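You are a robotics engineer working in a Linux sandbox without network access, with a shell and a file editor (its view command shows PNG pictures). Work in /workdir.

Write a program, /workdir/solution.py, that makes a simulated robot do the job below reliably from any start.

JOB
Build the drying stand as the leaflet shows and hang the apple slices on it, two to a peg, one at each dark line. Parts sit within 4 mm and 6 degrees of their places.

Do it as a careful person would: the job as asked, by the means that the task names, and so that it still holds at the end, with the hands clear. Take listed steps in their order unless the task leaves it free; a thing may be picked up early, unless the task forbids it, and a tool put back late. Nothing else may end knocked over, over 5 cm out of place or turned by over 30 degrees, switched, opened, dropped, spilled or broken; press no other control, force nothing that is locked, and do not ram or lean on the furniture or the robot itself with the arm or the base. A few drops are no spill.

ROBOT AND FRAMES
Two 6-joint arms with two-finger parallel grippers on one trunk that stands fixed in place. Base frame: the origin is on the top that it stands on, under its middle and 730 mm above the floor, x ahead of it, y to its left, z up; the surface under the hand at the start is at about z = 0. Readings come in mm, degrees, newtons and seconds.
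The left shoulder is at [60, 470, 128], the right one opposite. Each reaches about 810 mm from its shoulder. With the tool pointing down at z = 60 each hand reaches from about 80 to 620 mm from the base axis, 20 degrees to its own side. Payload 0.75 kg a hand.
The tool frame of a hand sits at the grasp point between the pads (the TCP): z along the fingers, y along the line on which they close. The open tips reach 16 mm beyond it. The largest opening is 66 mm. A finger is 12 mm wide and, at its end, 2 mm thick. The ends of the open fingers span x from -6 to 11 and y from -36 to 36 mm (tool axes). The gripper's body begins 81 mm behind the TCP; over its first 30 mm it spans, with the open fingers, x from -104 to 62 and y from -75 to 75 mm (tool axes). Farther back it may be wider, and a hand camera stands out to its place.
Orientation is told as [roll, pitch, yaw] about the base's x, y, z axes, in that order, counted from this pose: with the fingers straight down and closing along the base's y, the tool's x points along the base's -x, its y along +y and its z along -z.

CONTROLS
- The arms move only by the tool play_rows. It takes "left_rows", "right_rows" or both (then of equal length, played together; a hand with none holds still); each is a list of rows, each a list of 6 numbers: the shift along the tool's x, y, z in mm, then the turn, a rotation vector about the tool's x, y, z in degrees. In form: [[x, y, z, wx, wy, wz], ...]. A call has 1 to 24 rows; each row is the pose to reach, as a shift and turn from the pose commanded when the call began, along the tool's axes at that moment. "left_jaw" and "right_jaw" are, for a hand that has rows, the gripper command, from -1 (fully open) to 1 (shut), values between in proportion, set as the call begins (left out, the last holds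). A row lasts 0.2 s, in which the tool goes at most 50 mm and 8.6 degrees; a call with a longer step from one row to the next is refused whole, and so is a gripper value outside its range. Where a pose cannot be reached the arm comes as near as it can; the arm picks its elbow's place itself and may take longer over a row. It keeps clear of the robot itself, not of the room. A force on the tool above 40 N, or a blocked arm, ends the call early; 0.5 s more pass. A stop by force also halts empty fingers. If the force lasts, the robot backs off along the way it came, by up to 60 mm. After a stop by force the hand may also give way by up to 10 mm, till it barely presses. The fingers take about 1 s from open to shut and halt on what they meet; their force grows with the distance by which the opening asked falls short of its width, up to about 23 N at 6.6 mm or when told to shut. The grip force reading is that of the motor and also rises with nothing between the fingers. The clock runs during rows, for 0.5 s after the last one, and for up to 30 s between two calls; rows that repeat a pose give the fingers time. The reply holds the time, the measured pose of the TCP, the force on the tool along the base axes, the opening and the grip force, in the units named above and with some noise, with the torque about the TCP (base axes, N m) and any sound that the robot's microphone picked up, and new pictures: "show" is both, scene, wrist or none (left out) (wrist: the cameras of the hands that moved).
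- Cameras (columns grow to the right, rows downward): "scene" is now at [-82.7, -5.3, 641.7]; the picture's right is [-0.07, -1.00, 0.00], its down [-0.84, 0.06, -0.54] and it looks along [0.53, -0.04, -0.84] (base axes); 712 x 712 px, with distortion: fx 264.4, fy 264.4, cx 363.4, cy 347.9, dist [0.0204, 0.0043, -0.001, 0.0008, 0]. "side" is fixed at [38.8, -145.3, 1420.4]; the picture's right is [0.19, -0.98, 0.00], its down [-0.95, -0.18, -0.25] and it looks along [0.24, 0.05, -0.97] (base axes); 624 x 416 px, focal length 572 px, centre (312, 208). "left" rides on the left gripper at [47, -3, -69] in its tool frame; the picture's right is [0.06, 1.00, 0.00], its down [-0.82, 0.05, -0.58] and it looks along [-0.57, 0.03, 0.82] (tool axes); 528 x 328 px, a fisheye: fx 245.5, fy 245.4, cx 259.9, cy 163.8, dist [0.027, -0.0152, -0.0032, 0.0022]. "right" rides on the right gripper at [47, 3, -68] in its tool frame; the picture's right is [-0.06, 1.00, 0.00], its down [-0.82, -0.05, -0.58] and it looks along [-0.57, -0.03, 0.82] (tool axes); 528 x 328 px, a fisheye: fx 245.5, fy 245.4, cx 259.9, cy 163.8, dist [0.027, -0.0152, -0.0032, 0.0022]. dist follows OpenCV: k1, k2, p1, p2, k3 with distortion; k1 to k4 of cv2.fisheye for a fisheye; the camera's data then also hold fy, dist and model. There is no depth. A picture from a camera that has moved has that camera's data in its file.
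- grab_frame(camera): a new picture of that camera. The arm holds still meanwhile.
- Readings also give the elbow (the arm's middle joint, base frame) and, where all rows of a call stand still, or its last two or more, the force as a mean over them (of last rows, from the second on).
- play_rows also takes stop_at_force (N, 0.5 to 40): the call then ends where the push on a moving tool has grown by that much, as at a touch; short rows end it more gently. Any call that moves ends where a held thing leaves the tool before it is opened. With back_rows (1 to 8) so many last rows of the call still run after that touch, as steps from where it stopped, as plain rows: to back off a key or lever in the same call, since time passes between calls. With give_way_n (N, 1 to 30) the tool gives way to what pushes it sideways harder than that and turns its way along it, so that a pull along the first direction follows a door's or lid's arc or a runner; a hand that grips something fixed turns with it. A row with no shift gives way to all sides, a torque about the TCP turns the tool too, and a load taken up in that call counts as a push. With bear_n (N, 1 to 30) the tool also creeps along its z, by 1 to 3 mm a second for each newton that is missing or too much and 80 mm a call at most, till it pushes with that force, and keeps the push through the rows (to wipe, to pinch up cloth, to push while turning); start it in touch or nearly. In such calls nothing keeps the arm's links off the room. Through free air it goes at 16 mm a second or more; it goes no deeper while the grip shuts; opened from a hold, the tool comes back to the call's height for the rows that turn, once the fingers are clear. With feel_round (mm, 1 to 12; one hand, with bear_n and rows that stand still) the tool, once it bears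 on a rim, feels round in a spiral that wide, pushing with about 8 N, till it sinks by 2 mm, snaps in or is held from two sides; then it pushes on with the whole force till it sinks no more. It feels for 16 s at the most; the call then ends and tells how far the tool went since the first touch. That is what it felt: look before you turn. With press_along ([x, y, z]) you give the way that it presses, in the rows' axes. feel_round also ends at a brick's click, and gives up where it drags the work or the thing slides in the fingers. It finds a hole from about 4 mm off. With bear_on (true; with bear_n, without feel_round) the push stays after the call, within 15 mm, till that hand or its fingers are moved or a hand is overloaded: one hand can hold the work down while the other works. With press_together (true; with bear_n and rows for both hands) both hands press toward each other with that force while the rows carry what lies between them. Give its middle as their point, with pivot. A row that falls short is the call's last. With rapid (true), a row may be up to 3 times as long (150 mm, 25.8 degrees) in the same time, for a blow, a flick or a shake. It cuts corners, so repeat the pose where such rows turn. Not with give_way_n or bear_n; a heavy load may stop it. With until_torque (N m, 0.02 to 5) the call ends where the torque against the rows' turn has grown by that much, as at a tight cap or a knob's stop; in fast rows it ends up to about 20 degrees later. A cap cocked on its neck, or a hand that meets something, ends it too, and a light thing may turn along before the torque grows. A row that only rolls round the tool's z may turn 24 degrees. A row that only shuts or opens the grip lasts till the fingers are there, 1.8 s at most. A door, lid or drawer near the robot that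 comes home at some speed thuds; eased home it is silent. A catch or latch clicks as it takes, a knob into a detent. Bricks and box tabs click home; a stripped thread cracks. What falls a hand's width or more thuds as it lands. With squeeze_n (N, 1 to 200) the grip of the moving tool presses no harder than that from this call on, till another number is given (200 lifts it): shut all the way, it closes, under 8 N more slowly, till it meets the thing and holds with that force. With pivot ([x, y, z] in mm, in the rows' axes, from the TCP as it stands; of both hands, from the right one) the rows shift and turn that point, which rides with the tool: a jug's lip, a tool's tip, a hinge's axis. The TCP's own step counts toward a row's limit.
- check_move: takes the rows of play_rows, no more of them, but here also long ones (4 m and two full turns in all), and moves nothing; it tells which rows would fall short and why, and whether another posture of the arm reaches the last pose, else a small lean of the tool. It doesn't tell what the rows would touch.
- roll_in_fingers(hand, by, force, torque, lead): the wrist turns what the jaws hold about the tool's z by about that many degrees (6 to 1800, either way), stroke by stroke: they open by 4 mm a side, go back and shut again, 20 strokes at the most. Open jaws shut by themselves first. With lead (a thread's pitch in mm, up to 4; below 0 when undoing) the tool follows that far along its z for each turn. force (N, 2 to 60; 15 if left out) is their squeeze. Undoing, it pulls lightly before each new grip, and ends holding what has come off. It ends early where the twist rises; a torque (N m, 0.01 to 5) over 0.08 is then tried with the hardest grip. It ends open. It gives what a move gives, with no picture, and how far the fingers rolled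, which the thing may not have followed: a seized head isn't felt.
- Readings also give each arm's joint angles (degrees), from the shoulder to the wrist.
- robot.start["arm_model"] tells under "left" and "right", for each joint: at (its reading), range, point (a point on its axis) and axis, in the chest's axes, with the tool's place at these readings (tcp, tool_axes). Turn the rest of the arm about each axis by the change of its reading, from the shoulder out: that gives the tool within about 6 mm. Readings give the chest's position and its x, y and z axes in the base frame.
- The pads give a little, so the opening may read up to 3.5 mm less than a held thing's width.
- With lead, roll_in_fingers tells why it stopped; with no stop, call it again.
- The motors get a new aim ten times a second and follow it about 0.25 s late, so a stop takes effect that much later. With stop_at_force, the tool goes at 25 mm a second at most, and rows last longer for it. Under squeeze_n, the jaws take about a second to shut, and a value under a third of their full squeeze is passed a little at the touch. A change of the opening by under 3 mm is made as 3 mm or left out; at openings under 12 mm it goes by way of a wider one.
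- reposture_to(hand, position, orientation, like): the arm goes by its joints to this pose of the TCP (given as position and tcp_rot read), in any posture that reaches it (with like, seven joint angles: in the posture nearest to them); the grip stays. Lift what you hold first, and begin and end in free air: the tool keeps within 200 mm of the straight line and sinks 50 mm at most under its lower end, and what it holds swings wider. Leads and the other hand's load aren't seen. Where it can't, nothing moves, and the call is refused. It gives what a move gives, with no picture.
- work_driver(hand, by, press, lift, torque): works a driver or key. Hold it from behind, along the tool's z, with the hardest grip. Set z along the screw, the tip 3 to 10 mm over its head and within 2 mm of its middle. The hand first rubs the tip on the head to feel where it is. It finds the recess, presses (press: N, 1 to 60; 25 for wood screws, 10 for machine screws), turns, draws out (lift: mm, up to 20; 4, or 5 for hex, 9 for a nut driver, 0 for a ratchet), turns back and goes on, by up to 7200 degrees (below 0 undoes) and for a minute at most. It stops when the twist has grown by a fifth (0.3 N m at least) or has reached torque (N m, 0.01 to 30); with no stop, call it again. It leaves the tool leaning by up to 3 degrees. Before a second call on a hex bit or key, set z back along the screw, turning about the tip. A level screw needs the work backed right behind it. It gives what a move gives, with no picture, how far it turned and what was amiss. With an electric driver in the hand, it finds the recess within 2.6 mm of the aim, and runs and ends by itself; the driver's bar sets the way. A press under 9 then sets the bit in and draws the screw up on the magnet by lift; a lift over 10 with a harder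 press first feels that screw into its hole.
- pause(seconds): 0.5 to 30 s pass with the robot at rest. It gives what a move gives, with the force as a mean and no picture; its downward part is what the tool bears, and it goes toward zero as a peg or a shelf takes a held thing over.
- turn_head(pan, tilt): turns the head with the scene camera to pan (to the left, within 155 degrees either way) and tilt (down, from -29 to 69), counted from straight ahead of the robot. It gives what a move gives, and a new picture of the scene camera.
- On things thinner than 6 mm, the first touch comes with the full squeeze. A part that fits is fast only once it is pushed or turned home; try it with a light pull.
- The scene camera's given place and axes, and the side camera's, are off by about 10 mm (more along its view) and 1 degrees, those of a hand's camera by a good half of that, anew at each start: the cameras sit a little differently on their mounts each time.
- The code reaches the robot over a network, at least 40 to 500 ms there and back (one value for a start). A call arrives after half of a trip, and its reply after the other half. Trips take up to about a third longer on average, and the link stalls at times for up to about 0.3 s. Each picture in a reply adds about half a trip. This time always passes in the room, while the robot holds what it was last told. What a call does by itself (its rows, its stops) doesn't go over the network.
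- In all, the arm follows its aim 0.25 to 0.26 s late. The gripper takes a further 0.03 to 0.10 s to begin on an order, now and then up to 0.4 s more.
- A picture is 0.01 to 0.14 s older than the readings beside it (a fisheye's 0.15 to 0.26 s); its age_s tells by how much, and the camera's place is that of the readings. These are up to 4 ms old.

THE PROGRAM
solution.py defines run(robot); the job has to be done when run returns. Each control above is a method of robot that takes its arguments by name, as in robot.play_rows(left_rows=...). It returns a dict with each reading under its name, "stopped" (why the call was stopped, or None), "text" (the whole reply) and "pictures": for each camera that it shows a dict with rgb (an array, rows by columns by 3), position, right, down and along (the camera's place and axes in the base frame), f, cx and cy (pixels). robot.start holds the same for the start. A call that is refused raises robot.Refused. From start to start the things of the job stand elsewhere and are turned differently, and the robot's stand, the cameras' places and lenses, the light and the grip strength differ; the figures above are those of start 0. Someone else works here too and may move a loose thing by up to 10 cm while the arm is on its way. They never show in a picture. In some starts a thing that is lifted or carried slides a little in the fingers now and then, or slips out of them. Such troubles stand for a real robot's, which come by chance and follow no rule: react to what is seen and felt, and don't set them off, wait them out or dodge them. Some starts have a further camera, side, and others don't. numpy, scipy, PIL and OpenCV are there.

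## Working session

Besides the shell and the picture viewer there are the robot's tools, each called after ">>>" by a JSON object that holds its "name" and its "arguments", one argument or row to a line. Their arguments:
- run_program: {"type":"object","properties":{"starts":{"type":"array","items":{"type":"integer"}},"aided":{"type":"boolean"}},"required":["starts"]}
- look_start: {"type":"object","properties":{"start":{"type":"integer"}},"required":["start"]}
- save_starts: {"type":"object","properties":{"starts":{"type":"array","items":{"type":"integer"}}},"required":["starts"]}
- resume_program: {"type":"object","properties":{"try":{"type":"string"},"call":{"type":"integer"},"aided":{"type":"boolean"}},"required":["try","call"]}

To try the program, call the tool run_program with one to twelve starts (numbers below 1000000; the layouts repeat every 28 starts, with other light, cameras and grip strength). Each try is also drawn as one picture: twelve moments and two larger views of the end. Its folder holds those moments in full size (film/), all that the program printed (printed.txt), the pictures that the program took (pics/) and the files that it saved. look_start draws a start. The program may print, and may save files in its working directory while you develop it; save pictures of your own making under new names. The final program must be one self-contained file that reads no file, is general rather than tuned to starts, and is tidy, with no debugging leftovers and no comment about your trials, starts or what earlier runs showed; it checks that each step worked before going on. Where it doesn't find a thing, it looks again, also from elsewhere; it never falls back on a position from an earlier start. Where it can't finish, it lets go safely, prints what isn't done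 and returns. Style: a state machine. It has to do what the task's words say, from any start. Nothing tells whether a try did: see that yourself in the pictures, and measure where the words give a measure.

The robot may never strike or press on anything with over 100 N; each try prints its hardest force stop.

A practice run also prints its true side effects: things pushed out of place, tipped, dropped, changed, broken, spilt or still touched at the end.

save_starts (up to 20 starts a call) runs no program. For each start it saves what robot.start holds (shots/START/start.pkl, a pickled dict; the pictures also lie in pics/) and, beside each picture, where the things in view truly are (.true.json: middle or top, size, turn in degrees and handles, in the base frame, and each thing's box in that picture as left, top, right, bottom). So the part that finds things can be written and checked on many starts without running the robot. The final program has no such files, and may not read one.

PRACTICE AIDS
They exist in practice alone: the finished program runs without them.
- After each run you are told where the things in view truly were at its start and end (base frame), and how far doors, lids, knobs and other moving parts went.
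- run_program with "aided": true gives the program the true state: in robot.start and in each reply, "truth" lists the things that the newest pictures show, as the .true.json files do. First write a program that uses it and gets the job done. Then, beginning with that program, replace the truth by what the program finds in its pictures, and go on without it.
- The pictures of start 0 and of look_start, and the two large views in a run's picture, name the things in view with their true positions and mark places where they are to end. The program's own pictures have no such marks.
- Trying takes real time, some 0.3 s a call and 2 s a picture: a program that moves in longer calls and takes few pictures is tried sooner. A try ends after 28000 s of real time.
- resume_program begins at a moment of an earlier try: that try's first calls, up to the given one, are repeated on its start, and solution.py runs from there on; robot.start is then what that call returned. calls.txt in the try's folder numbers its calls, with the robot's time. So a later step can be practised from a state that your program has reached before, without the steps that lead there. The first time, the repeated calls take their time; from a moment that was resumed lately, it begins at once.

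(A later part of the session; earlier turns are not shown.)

View /workdir/v/a.png

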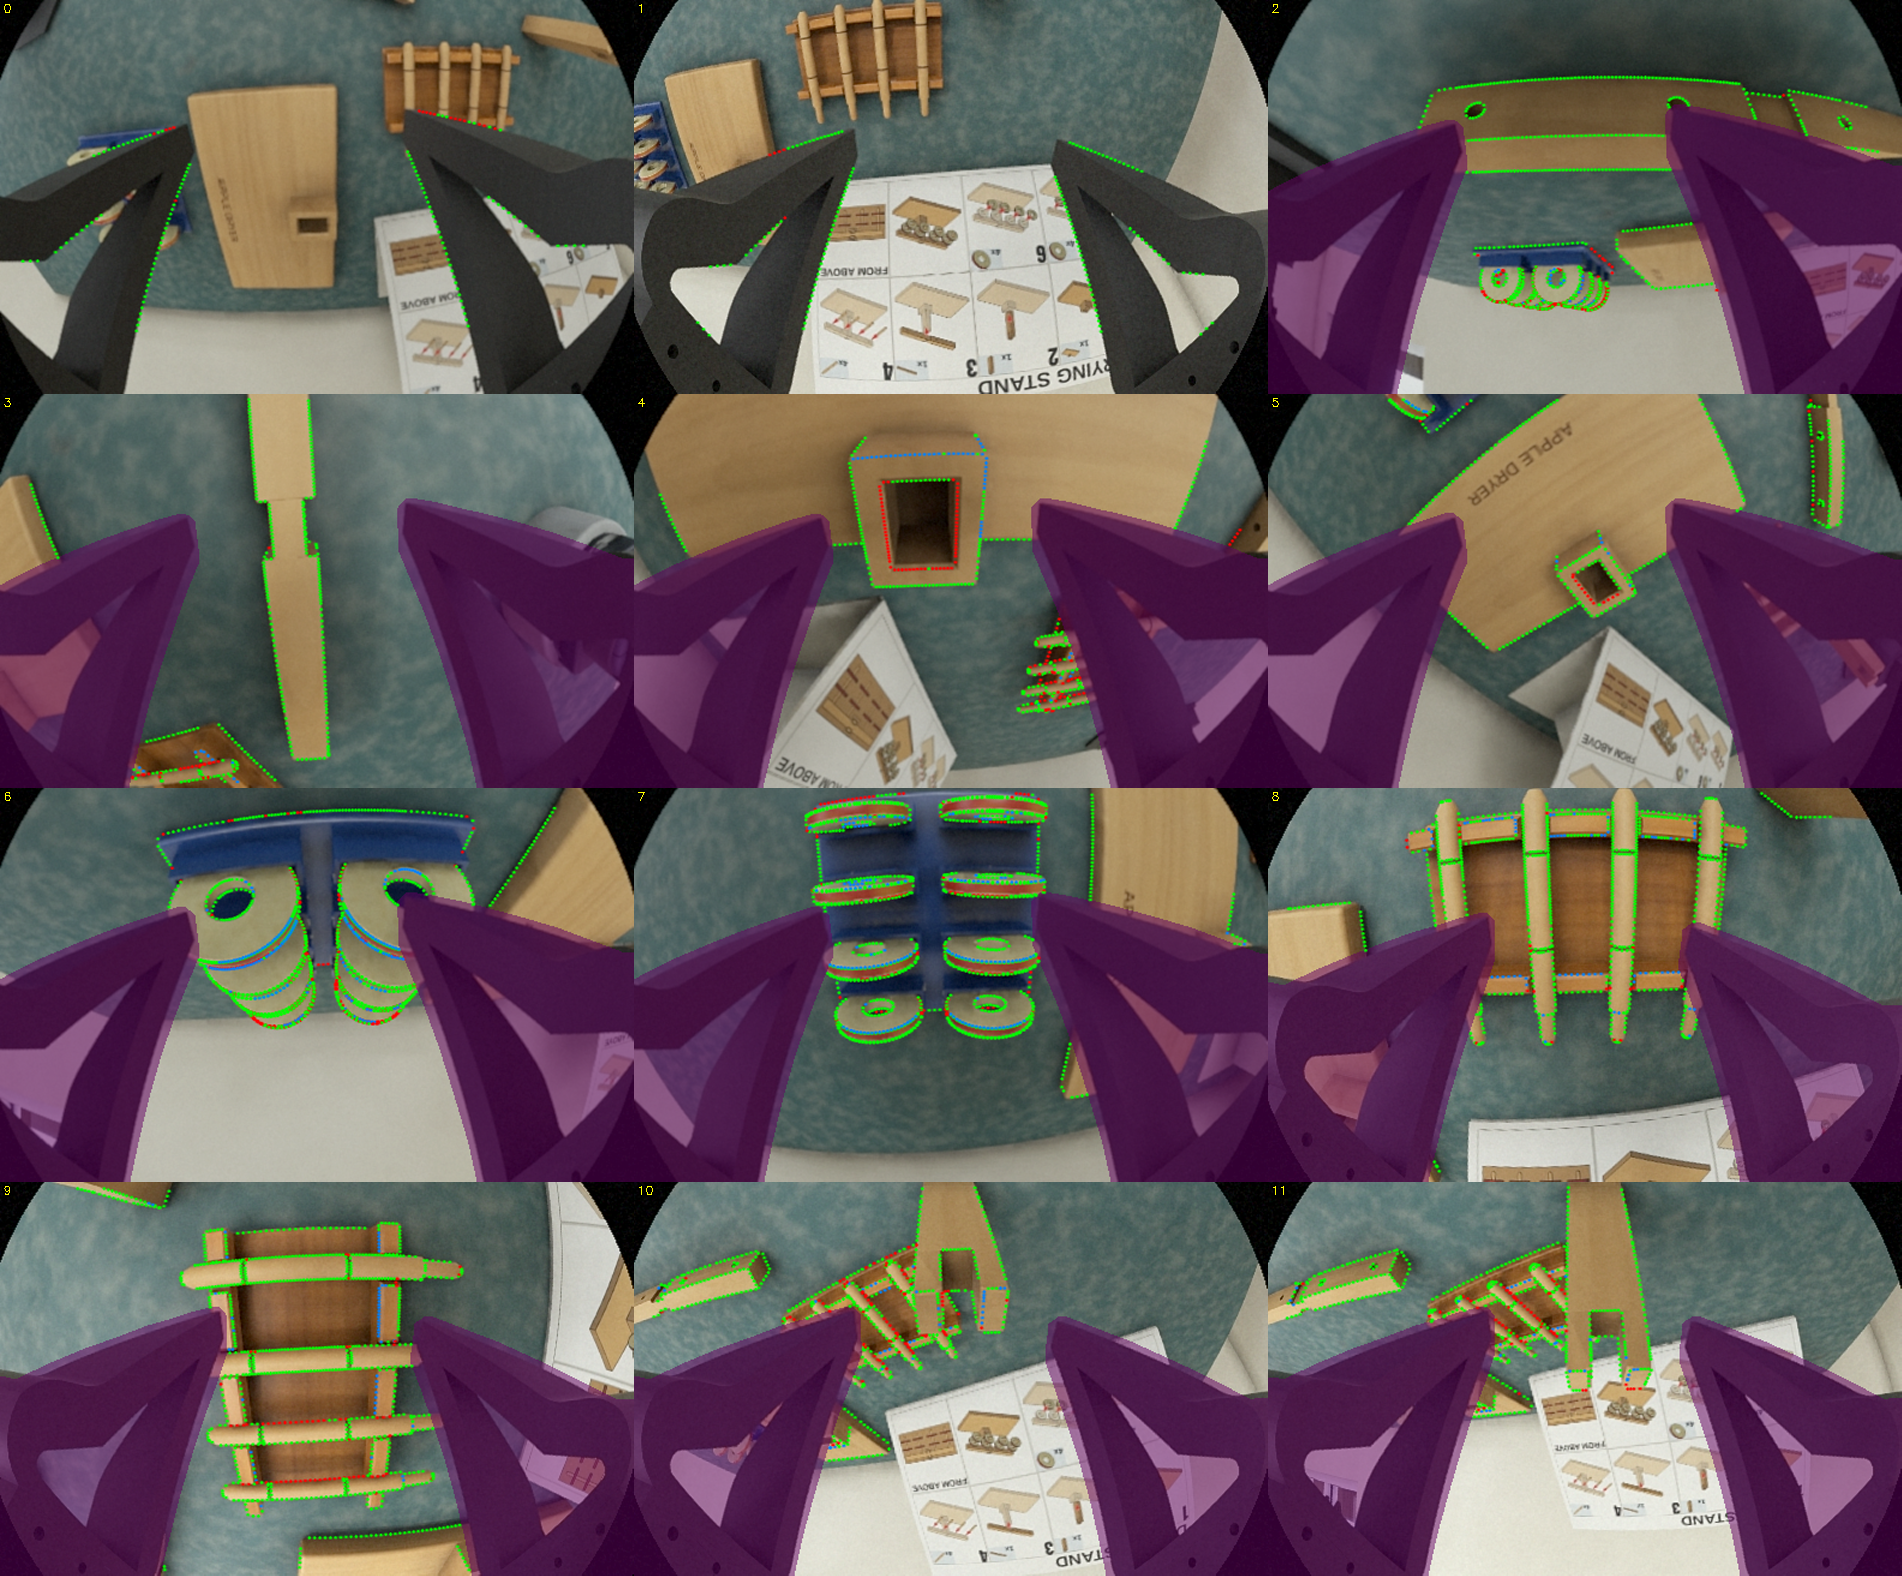

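```bash
cd /workdir; ls -la . src dev; wc -l src/*
```

```text
.:
total 48
drwxr-xr-x  9 agent agent 4096 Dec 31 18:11 .
drwxr-xr-x 22 root  root  4096 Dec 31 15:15 ..
drwxr-xr-x  3 agent agent 4096 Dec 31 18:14 dev
-rw-r--r--  1 agent agent  934 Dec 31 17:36 mont.py
drwxr-xr-x  2 agent agent 4096 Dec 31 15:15 pics
drwxr-xr-x 21 agent agent 4096 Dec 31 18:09 runs
drwxr-xr-x 42 agent agent 4096 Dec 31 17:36 shots
-rw-r--r--  1 agent agent  244 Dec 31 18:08 solution.py
drwxr-xr-x  2 agent agent 4096 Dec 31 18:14 src
drwxr-xr-x  3 agent agent 4096 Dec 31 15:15 start0
drwxr-xr-x  2 agent agent 4096 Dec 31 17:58 v

dev:
total 100
drwxr-xr-x 3 agent agent  4096 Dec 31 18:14 .
drwxr-xr-x 9 agent agent  4096 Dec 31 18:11 ..
drwxr-xr-x 2 agent agent  4096 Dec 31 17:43 __pycache__
-rw-r--r-- 1 agent agent  6857 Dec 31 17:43 base.py
-rw-r--r-- 1 agent agent  1034 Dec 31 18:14 dv.py
-rw-r--r-- 1 agent agent  1091 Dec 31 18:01 lay.py
-rw-r--r-- 1 agent agent   810 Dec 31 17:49 t1.py
-rw-r--r-- 1 agent agent  4033 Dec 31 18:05 t10.py
-rw-r--r-- 1 agent agent   728 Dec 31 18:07 t11.py
-rw-r--r-- 1 agent agent  1889 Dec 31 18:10 t12.py
-rw-r--r-- 1 agent agent   453 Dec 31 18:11 t13.py
-rw-r--r-- 1 agent agent  1650 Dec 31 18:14 t14.py
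-rw-r--r-- 1 agent agent   913 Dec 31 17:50 t2.py
-rw-r--r-- 1 agent agent  3445 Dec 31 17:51 t3.py
-rw-r--r-- 1 agent agent   421 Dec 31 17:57 t4.py
-rw-r--r-- 1 agent agent   861 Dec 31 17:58 t5.py
-rw-r--r-- 1 agent agent  2208 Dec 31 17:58 t6.py
-rw-r--r-- 1 agent agent  2143 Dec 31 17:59 t7.py
-rw-r--r-- 1 agent agent   279 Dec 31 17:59 t8.py
-rw-r--r-- 1 agent agent  2356 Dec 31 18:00 t9.py
-rw-r--r-- 1 agent agent 13752 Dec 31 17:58 vis.py

src:
total 56
drwxr-xr-x 2 agent agent  4096 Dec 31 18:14 .
drwxr-xr-x 9 agent agent  4096 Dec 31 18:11 ..
-rw-r--r-- 1 agent agent  6143 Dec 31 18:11 a_geometry.py
-rw-r--r-- 1 agent agent 12498 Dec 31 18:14 b_shapes.py
-rw-r--r-- 1 agent agent 11834 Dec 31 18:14 c_vision.py
-rw-r--r-- 1 agent agent  8693 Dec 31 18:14 d_world.py
  155 src/a_geometry.py
  260 src/b_shapes.py
  209 src/c_vision.py
  183 src/d_world.py
  807 total
```

```bash
cd /workdir; cat src/a_geometry.py src/b_shapes.py
```

```text
"""Builds the apple drying stand and hangs the slices on it.

Lengths are in mm, angles in radians unless named otherwise, poses are 4x4 matrices.
The cameras match edge models of the parts; a Kalman filter turns the matches into the poses
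of the parts and the errors of the arms and cameras; a state machine plans and makes the moves.
"""
import itertools

import cv2
import numpy as np
from scipy.spatial import cKDTree
from scipy.spatial.transform import Rotation

# ---------------------------------------------------------------- geometry

X, Y, Z = 0, 1, 2
DEG = np.pi / 180
RANDOM = np.random.default_rng(1)


def frame(rotation=np.eye(3), position=(0, 0, 0)):
    rotation, position = np.asarray(rotation, float), np.asarray(position, float)
    pose = np.zeros(np.broadcast_shapes(rotation.shape[:-2], position.shape[:-1]) + (4, 4))
    pose[..., :3, :3], pose[..., :3, 3], pose[..., 3, 3] = rotation, position, 1
    return pose


def shift(x=0, y=0, z=0):
    return frame(position=np.stack(np.broadcast_arrays(x, y, z), -1))


def turn(axis, angle):
    pose = np.zeros(np.shape(angle) + (4, 4)) + np.eye(4)
    a, b = (axis + 1) % 3, (axis + 2) % 3
    pose[..., a, a] = pose[..., b, b] = np.cos(angle)
    pose[..., b, a], pose[..., a, b] = np.sin(angle), -np.sin(angle)
    return pose


def inverse(pose):
    back = np.swapaxes(pose[..., :3, :3], -1, -2)
    return frame(back, -(back @ pose[..., :3, 3:])[..., 0])


def carry(pose, points):
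    """The points of a frame, told in the frame that its pose is given in."""
    return np.asarray(points, float) @ np.swapaxes(pose[..., :3, :3], -1, -2) + pose[..., None, :3, 3]


def twist(step):
    """The pose of a shift and a rotation vector."""
    return frame(Rotation.from_rotvec(step[3:]).as_matrix(), step[:3])


def untwist(pose):
    return np.r_[pose[:3, 3], Rotation.from_matrix(pose[:3, :3]).as_rotvec()]


def adjoint(pose):
    """Takes a small twist from the pose's own frame to the outer one."""
    rotation, matrix = pose[:3, :3], np.zeros((6, 6))
    matrix[:3, :3] = matrix[3:, 3:] = rotation
    matrix[:3, 3:] = np.cross(pose[:3, 3], rotation.T).T
    return matrix


def spread(shifts, degrees):
    """The covariance of a twist with these standard deviations."""
    return np.diag(np.r_[np.ones(3) * shifts, np.ones(3) * degrees * DEG] ** 2)


def gap(a, b):
    """The distance and the angle in degrees between two poses."""
    step = untwist(inverse(a) @ b)
    return np.linalg.norm(step[:3]), np.linalg.norm(step[3:]) / DEG


def between(a, b, step=8, degrees=3):
    """Evenly spaced poses on the straight way from a (left out) to b."""
    whole = untwist(inverse(a) @ b)
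    distance, angle = gap(a, b)
    count = int(max(1, np.ceil(distance / step), np.ceil(angle / degrees)))
    return np.array([a @ twist(whole * (i + 1) / count) for i in range(count)])


def unit(vectors):
    return vectors / (np.linalg.norm(vectors, axis=-1, keepdims=True) + 1e-12)


# ---------------------------------------------------------------- arm kinematics

HANDS = ("right", "left")
OTHER = {"right": "left", "left": "right"}
SHOULDER = {"right": np.array([60, -470, 128.0]), "left": np.array([60, 470, 128.0])}
MIRROR = {"right": np.ones(6), "left": np.array([-1, 1, 1, -1, 1, -1.0])}
UPPER_ARM, ELBOW_OFFSET, FOREARM, HAND_LENGTH = 300, 59.55, 300, 199.8
JOINT_AXES = (Z, Y, Y, X, Y, X)
JOINT_SEATS = (shift(), shift(), shift(ELBOW_OFFSET, 0, UPPER_ARM) @ turn(Y, -np.pi / 2),
               shift(FOREARM), shift(), shift())
TOOL_SEAT = shift(HAND_LENGTH) @ turn(Y, np.pi / 2)
LOWEST = np.array([-150, -95, 24, -170, 12, -170]) * DEG
HIGHEST = np.array([150, 66, 160, 170, 120, 170]) * DEG
TOOL_DOWN = turn(Y, np.pi)


def links(hand, joints):
    """The frames of the six joints and, last, of the tool."""
    pose, frames = shift(*SHOULDER[hand]), []
    for index, (seat, axis) in enumerate(zip(JOINT_SEATS, JOINT_AXES)):
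        pose = pose @ seat @ turn(axis, joints[..., index])
        frames.append(pose)
    return frames + [pose @ TOOL_SEAT]


def forward(hand, joints):
    return links(hand, joints)[-1]


def jacobian(hand, joints):
    """The tool's twist, in its own frame, for a turn of each joint."""
    *frames, tool = links(hand, joints)
    back = inverse(tool)
    return np.stack([adjoint(back @ f)[:, 3 + axis] for f, axis in zip(frames, JOINT_AXES)], 1)


def solve(hand, tool):
    """The joint angles for tool poses, with the elbow up and the wrist bent down."""
    wrist = tool[..., :3, 3] - HAND_LENGTH * tool[..., :3, 2] - SHOULDER[hand]
    upper, lean = np.hypot(UPPER_ARM, ELBOW_OFFSET), np.arctan2(ELBOW_OFFSET, UPPER_ARM)
    cosine = np.clip(((wrist ** 2).sum(-1) - upper ** 2 - FOREARM ** 2) / (2 * upper * FOREARM), -1, 1)
    bend, waist = np.arccos(cosine), np.arctan2(wrist[..., 1], wrist[..., 0])
    lift = (np.arctan2(np.hypot(wrist[..., 0], wrist[..., 1]), wrist[..., 2]) - lean
            - np.arctan2(FOREARM * np.sin(bend), upper + FOREARM * cosine))
    rest = inverse(turn(Z, waist) @ turn(Y, lift + bend + lean - np.pi / 2)) @ tool @ inverse(TOOL_SEAT)
    return np.stack([waist, lift, bend + lean, np.arctan2(rest[..., 1, 0], -rest[..., 2, 0]),
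                     np.arccos(np.clip(rest[..., 0, 0], -1, 1)),
                     np.arctan2(rest[..., 0, 1], rest[..., 0, 2])], -1)


def leeway(joints):
    """Degrees to the nearest limit of the joints' working ranges; below zero where out of reach."""
    return np.minimum(joints - LOWEST, HIGHEST - joints).min(-1) / DEG


def sag(hand, joints):
    """How far the arm's weight turns each joint off its command."""
    *frames, tool = links(hand, joints)
    elbow, wrist = frames[2][:3, 3], frames[3][:3, 3]
    weights = ((2, 8.0, 0.3 * SHOULDER[hand] + 0.7 * elbow), (3, 7.4, (elbow + wrist) / 2),
               (6, 8.8, carry(tool, [(-10, 0, -110)])[0]))
    torque = np.zeros(6)
    for bearers, weight, middle in weights:
        for j in range(bearers):
            torque[j] += frames[j][:3, JOINT_AXES[j]] @ np.cross(middle - frames[j][:3, 3], (0, 0, -weight))
    return torque / 1000 * np.array([0, 0.135, 0.165, 0.6, 0.3, 0]) * DEG
from a_geometry import *

# ---------------------------------------------------------------- the shapes of the things

TABLE, WOOD, SHADE, BROWN, FLESH, PEEL, BLUE, WHITE, BLACK = range(9)
# For each colour: log(red / green), log(blue / green), and 0.4 log(brightness / the table's).
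TINTS = np.array([(-0.27, -0.02, 0), (0.21, -0.44, 0.2), (0.25, -0.45, -0.2), (0.5, -0.68, 0), (0.03, -0.33, 0.16),
                  (0.9, -0.15, -0.05), (-0.5, 0.65, -0.25), (0, 0, 0.36), (0, 0, -0.36)], np.float32)

BOARD_TOP, SOCKET_TOP, SOCKET_Y = 25, 58, 55
MAST_HEIGHT, FORK_FLOOR = 145, 115
HOLES = (-125, -45, 45, 125)
PEG_RADIUS, PEG_LENGTH, TENON, DARK_LINES = 5.5, 112, 22, (36, 82)
SLICE_RADIUS, CORE_RADIUS, SLICE_HALF = 31.2, 11.3, 4
REST_SLOTS = (-63, -21, 21, 63)
RACK_SLOTS = tuple(itertools.product((-40, 40), (-66, -22, 22, 66)))


class Shape:
    """A thing's solids, and points along the edges that a picture may show of them.

    A point with a radius stands for a rounded edge or a rod, whose outline depends on the view.
    A point with an inward direction borders a patch of its own colour. Rods and rings lie along y.
    """

    def __init__(self, colour):
        self.colour = colour
        self.boxes, self.rods, self.pieces = [], [], []

    def box(self, x, y, z):
        self.boxes.append(np.array([sorted(x), sorted(y), sorted(z)], float).T)

    def edge(self, points, along, colour=None, inward=0, radius=0, slope=0, outward=0):
        ones, threes = np.ones(len(points), int), np.ones((len(points), 3))
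        self.pieces.append((points, along * threes, (colour or self.colour) * ones, inward * threes,
                            radius * ones, slope * ones, outward * threes, len(self.pieces) * ones))

    def line(self, a, b, **details):
        a, b = np.array(a, float), np.array(b, float)
        length = np.linalg.norm(b - a)
        steps = np.linspace(1.5, length - 1.5, max(1, int(length / 1.5) - 1))
        self.edge(a + steps[:, None] * unit(b - a), unit(b - a), **details)

    def rectangle(self, x, y, z, hollow=False):
        corners = np.array([(x[0], y[0], z), (x[1], y[0], z), (x[1], y[1], z), (x[0], y[1], z)])
        for a, b in zip(corners, np.roll(corners, 1, 0)):
            self.line(a, b, **(dict(colour=SHADE, inward=unit(corners.mean(0) - (a + b) / 2)) if hollow else {}))

    def posts(self, x, y, z):
        for at in itertools.product(x, y):
            self.line((*at, z[0]), (*at, z[1]))

    def rounded_box(self, x, y, z, radius):
        self.box(*[(low + 0.3 * radius, high - 0.3 * radius) for low, high in (x, y, z)])
        low, high = np.array([x, y, z], float).T + [[radius], [-radius]]
        for axis, signs in itertools.product(range(3), itertools.product((-1, 1), repeat=2)):
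            outward = np.insert(signs, axis, 0)
            self.line(np.where(outward > 0, high, low), np.where(outward < 0, low, high),
                      radius=radius, outward=outward)

    def ring(self, middle, radius, hollow=False, **details):
        angles = np.linspace(0, 2 * np.pi, max(20, int(radius * 5)), endpoint=False)
        spokes = np.c_[np.cos(angles), 0 * angles, np.sin(angles)]
        self.edge(middle + radius * spokes, np.cross(spokes, (0, 1, 0)),
                  **(dict(colour=SHADE, inward=-spokes) if hollow else details))

    def band(self, y, half, radius, colour):
        for side in (-1, 1):
            self.ring((0, y + side * half, 0), radius, colour=colour, inward=(0, -side, 0))

    def flanks(self, y, radii, colour=None):
        share = np.linspace(0, 1, max(3, int((y[1] - y[0]) / 1.5) + 1))[1:-1]
        points = np.outer(y[0] + share * (y[1] - y[0]), (0, 1, 0))
        for side in (1, -1):
            self.edge(points, (0, 1, 0), colour, radius=side * (radii[0] + share * (radii[1] - radii[0])),
                      slope=(radii[1] - radii[0]) / (y[1] - y[0]))

    def finish(self):
        (self.points, self.along, self.colours, self.inward, self.radius, self.slope, self.outward,
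         self.piece) = [np.concatenate(column) for column in zip(*self.pieces)]
        self.boxes = np.array(self.boxes).reshape(-1, 2, 3)
        rods = [[(-r, y0, -r), (r, y1, r)] for y0, y1, r, _ in self.rods]
        self.hull = np.concatenate([self.boxes, np.array(rods, float).reshape(-1, 2, 3)])
        spots = np.r_[self.hull.reshape(-1, 3), self.points]
        self.bounds = np.array([spots.min(0), spots.max(0)])
        self.middle, self.size = self.bounds.mean(0), np.linalg.norm(np.ptp(self.bounds, axis=0)) / 2
        return self

    def outline(self, eye):
        """The edge points and their directions as seen from the eye, and which of them apply."""
        points, along, valid = self.points.copy(), self.along.copy(), np.ones(len(self.points), bool)
        curved = self.radius != 0
        radius, slope, outward = self.radius[curved], self.slope[curved], self.outward[curved]
        sight = eye - points[curved]
        ahead = (sight * along[curved]).sum(1)
        sight -= ahead[:, None] * along[curved]
        cosine = (abs(radius) + slope * ahead) / (np.linalg.norm(sight, axis=1) + 1e-9)
        side = np.cross(along[curved], unit(sight))
        side *= np.sign(np.where(outward.any(1), (side * outward).sum(1), radius))[:, None]
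        normal = unit(sight) * cosine[:, None] + side * np.sqrt(np.maximum(1 - cosine ** 2, 0))[:, None]
        valid[curved] = (abs(cosine) < 1) & (normal * outward >= 0).all(1)
        points[curved] += abs(radius)[:, None] * normal
        along[curved] += slope[:, None] * normal
        return points, along, valid

    def cast(self, eye, rays, shrink=0):
        """How far each ray from the eye goes till it meets a solid."""
        rays = np.where(abs(rays) < 1e-9, 1e-9, rays)
        a = (self.boxes[:, 0] + shrink - eye) / rays[:, None]
        b = (self.boxes[:, 1] - shrink - eye) / rays[:, None]
        enter, leave = np.minimum(a, b).max(2), np.maximum(a, b).min(2)
        depth = np.where((enter < leave) & (enter > 0), enter, np.inf).min(1, initial=np.inf)
        square = rays[:, X] ** 2 + rays[:, Z] ** 2
        nearest = -(eye[X] * rays[:, X] + eye[Z] * rays[:, Z]) / square
        miss = eye[X] ** 2 + eye[Z] ** 2 - nearest ** 2 * square
        for y0, y1, radius, core in self.rods:
            a, b = (y0 + shrink - eye[Y]) / rays[:, Y], (y1 - shrink - eye[Y]) / rays[:, Y]
            half = np.sqrt(np.maximum((radius - shrink) ** 2 - miss, 0) / square)
            enter = np.maximum(np.minimum(a, b), nearest - half)
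            leave = np.minimum(np.maximum(a, b), nearest + half)
            if core:
                half = np.sqrt(np.maximum((core + shrink) ** 2 - miss, 0) / square)
                enter = np.where(abs(enter - nearest) < half, nearest + half, enter)
            depth = np.minimum(depth, np.where((enter < leave) & (enter > 0), enter, np.inf))
        return depth


def foot_shape():
    """The origin is under the board's middle; the pegs will point to -y."""
    shape = Shape(WOOD)
    shape.rounded_box((-160, 160), (-85, 85), (0, BOARD_TOP), 5.6)
    x, y, z = (-22.4, 22.4), (SOCKET_Y - 28.4, SOCKET_Y + 28.4), (BOARD_TOP, SOCKET_TOP)
    for side in (-1, 1):
        shape.box((side * 12.4, side * 22.4), y, z)
        shape.box(x, (SOCKET_Y + side * 18.4, SOCKET_Y + side * 28.4), z)
    shape.rectangle(x, y, SOCKET_TOP)
    shape.posts(x, y, z)
    shape.rectangle((-13.2, 13.2), (SOCKET_Y - 19.2, SOCKET_Y + 19.2), SOCKET_TOP, hollow=True)
    return shape.finish()


def mast_shape():
    """The origin is under the mast; the fork is open along x."""
    shape, x, y = Shape(WOOD), (-12, 12), (-18, 18)
    shape.box(x, y, (0, FORK_FLOOR))
    shape.rectangle(x, y, 0)
    shape.posts(x, y, (0, MAST_HEIGHT - 3))
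    shape.posts(x, (-7.4, 7.4), (FORK_FLOOR, MAST_HEIGHT - 4))
    for side in (-1, 1):
        shape.box(x, (side * 7.4, side * 18), (FORK_FLOOR - 1, MAST_HEIGHT - 4))
        shape.box(x, (side * 8.8, side * 18), (FORK_FLOOR - 1, MAST_HEIGHT))
        shape.rectangle(x, (side * 8.8, side * 18), MAST_HEIGHT)
        shape.line((side * 12, -7.4, FORK_FLOOR), (side * 12, 7.4, FORK_FLOOR))
    return shape.finish()


def bar_shape():
    """The origin is in the middle of the waist; the holes run along y."""
    shape, y, z = Shape(WOOD), (-12, 12), (-15, 15)
    shape.box((-14, 14), (-7, 7), z)
    for side in (-1, 1):
        shape.box((side * 12.5, side * 150), y, z)
        shape.posts((side * 12.5, side * 150), y, z)
        for height in z:
            shape.line((-12.5, side * 7, height), (12.5, side * 7, height))
            shape.line((side * 150, -12, height), (side * 150, 12, height))
            for face in (-1, 1):
                shape.line((side * 12.5, face * 12, height), (side * 150, face * 12, height))
                shape.line((side * 12.5, face * 7, height), (side * 12.5, face * 12, height))
        for x in HOLES:
            shape.ring((x, side * 12, 0), 4.1, hollow=True)
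    return shape.finish()


def peg_shape():
    """The origin is in the shoulder; the tenon points to +y."""
    shape = Shape(WOOD)
    shape.rods = [(5 - PEG_LENGTH, 0, PEG_RADIUS, 0), (-PEG_LENGTH, 0, 3, 0), (-1, TENON - 3, 4, 0), (0, TENON, 2, 0)]
    shape.flanks((-PEG_LENGTH, 5 - PEG_LENGTH), (3, PEG_RADIUS))
    shape.flanks((5 - PEG_LENGTH, 0), (PEG_RADIUS, PEG_RADIUS))
    shape.flanks((0, TENON - 3), (4, 4))
    shape.flanks((TENON - 3, TENON), (4, 2))
    for y, radius in ((-PEG_LENGTH, 3), (0, PEG_RADIUS), (TENON, 2)):
        shape.ring((0, y, 0), radius)
    for line in DARK_LINES:
        shape.band(-line, 0.9, PEG_RADIUS, SHADE)
    return shape.finish()


def slice_shape():
    shape = Shape(FLESH)
    shape.rods = [(-SLICE_HALF, SLICE_HALF, SLICE_RADIUS, CORE_RADIUS)]
    shape.flanks((-SLICE_HALF, SLICE_HALF), (SLICE_RADIUS, SLICE_RADIUS), PEEL)
    shape.band(0, 3.35, SLICE_RADIUS, PEEL)
    for side in (-1, 1):
        shape.ring((0, side * SLICE_HALF, 0), SLICE_RADIUS)
        shape.ring((0, side * SLICE_HALF, 0), CORE_RADIUS)
    return shape.finish()


def rest_shape():
    """The pegs lie along y."""
    shape = Shape(BROWN)
    shape.rounded_box((-85, 85), (-50, 50), (0, 7.7), 2)
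    ends = [-85] + [x + side * 7.3 for x in REST_SLOTS for side in (-1, 1)] + [85]
    for rail in ((-44.5, -34.4), (34.4, 44.5)):
        shape.box((-85, 85), rail, (0, 21))
        for tooth in zip(ends[::2], ends[1::2]):
            shape.box(tooth, rail, (16, 28))
            shape.rectangle(tooth, rail, 28)
    return shape.finish()


def rack_shape():
    """The slices face along y."""
    shape = Shape(BLUE)
    shape.rounded_box((-80, 80), (-85, 85), (0, 7), 1.5)
    for x, y in RACK_SLOTS:
        for side in (-1, 1):
            shape.box((x - 32.5, x + 32.5), (y + side * 5, y + side * 8), (0, 24))
    return shape.finish()


def leaflet_shape():
    """A tent whose ridge runs along x."""
    shape = Shape(WHITE)
    for level in range(10):
        half = 96.5 * (1 - level / 10)
        shape.box((-210, 210), (-half, half), (26.5 * level, 26.5 * (level + 1)))
    shape.rectangle((-210, 210), (-96.5, 96.5), 0)
    return shape.finish()


SHAPES = {"foot": foot_shape(), "mast": mast_shape(), "bar": bar_shape(), "peg": peg_shape(),
          "slice": slice_shape(), "rest": rest_shape(), "rack": rack_shape(), "leaflet": leaflet_shape()}

# Each edge of a finger: its two ends, and the way from it into the finger.
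FINGER_EDGES = np.array([
    [(-2.3, 0.3, 12.2), (-20.7, 5.45, -38.8), (0, 1, 0)], [(14.5, 15.2, -13.3), (8.85, 3.1, 14.8), (-1, 0, 0)],
    [(6.9, 4.8, -25.3), (10.0, 6.5, -41.9), (1, 0, 0)], [(10.5, 6.55, -43.4), (15.8, 7.2, -49.1), (1, 0, 1)],
    [(12.2, 7.8, -55.9), (5.8, 7.6, -56.0), (0, 0, -1)]])
FINGER_HIDES = np.array([
    [(-30, 8, -65), (-5, 0, 14), (5.5, -0.3, 17), (8.5, 2.2, 17), (20, 27, -40), (20, 70, -55), (-30, 70, -75)],
    [(-30, 8, -65), (21, 6, -42), (24, 6, -45), (24, 27, -45), (24, 70, -55), (0, 70, -75), (-30, 70, -75)]])


def on_finger(points, side, opening):
    """Points of a finger, told from its inner face, in the tool's frame."""
    return (np.asarray(points, float) + (0, opening / 2, 0)) * (1, side, 1)


def open_fingers_shape(opening):
    shape = Shape(TABLE)
    for side, (a, b, inward) in itertools.product((-1, 1), FINGER_EDGES):
        shape.line(*on_finger((a, b), side, opening), colour=BLACK, inward=inward * (1, side, 1))
    return shape.finish()


def kind_of(name):
    return name.rstrip("0123456789")
```

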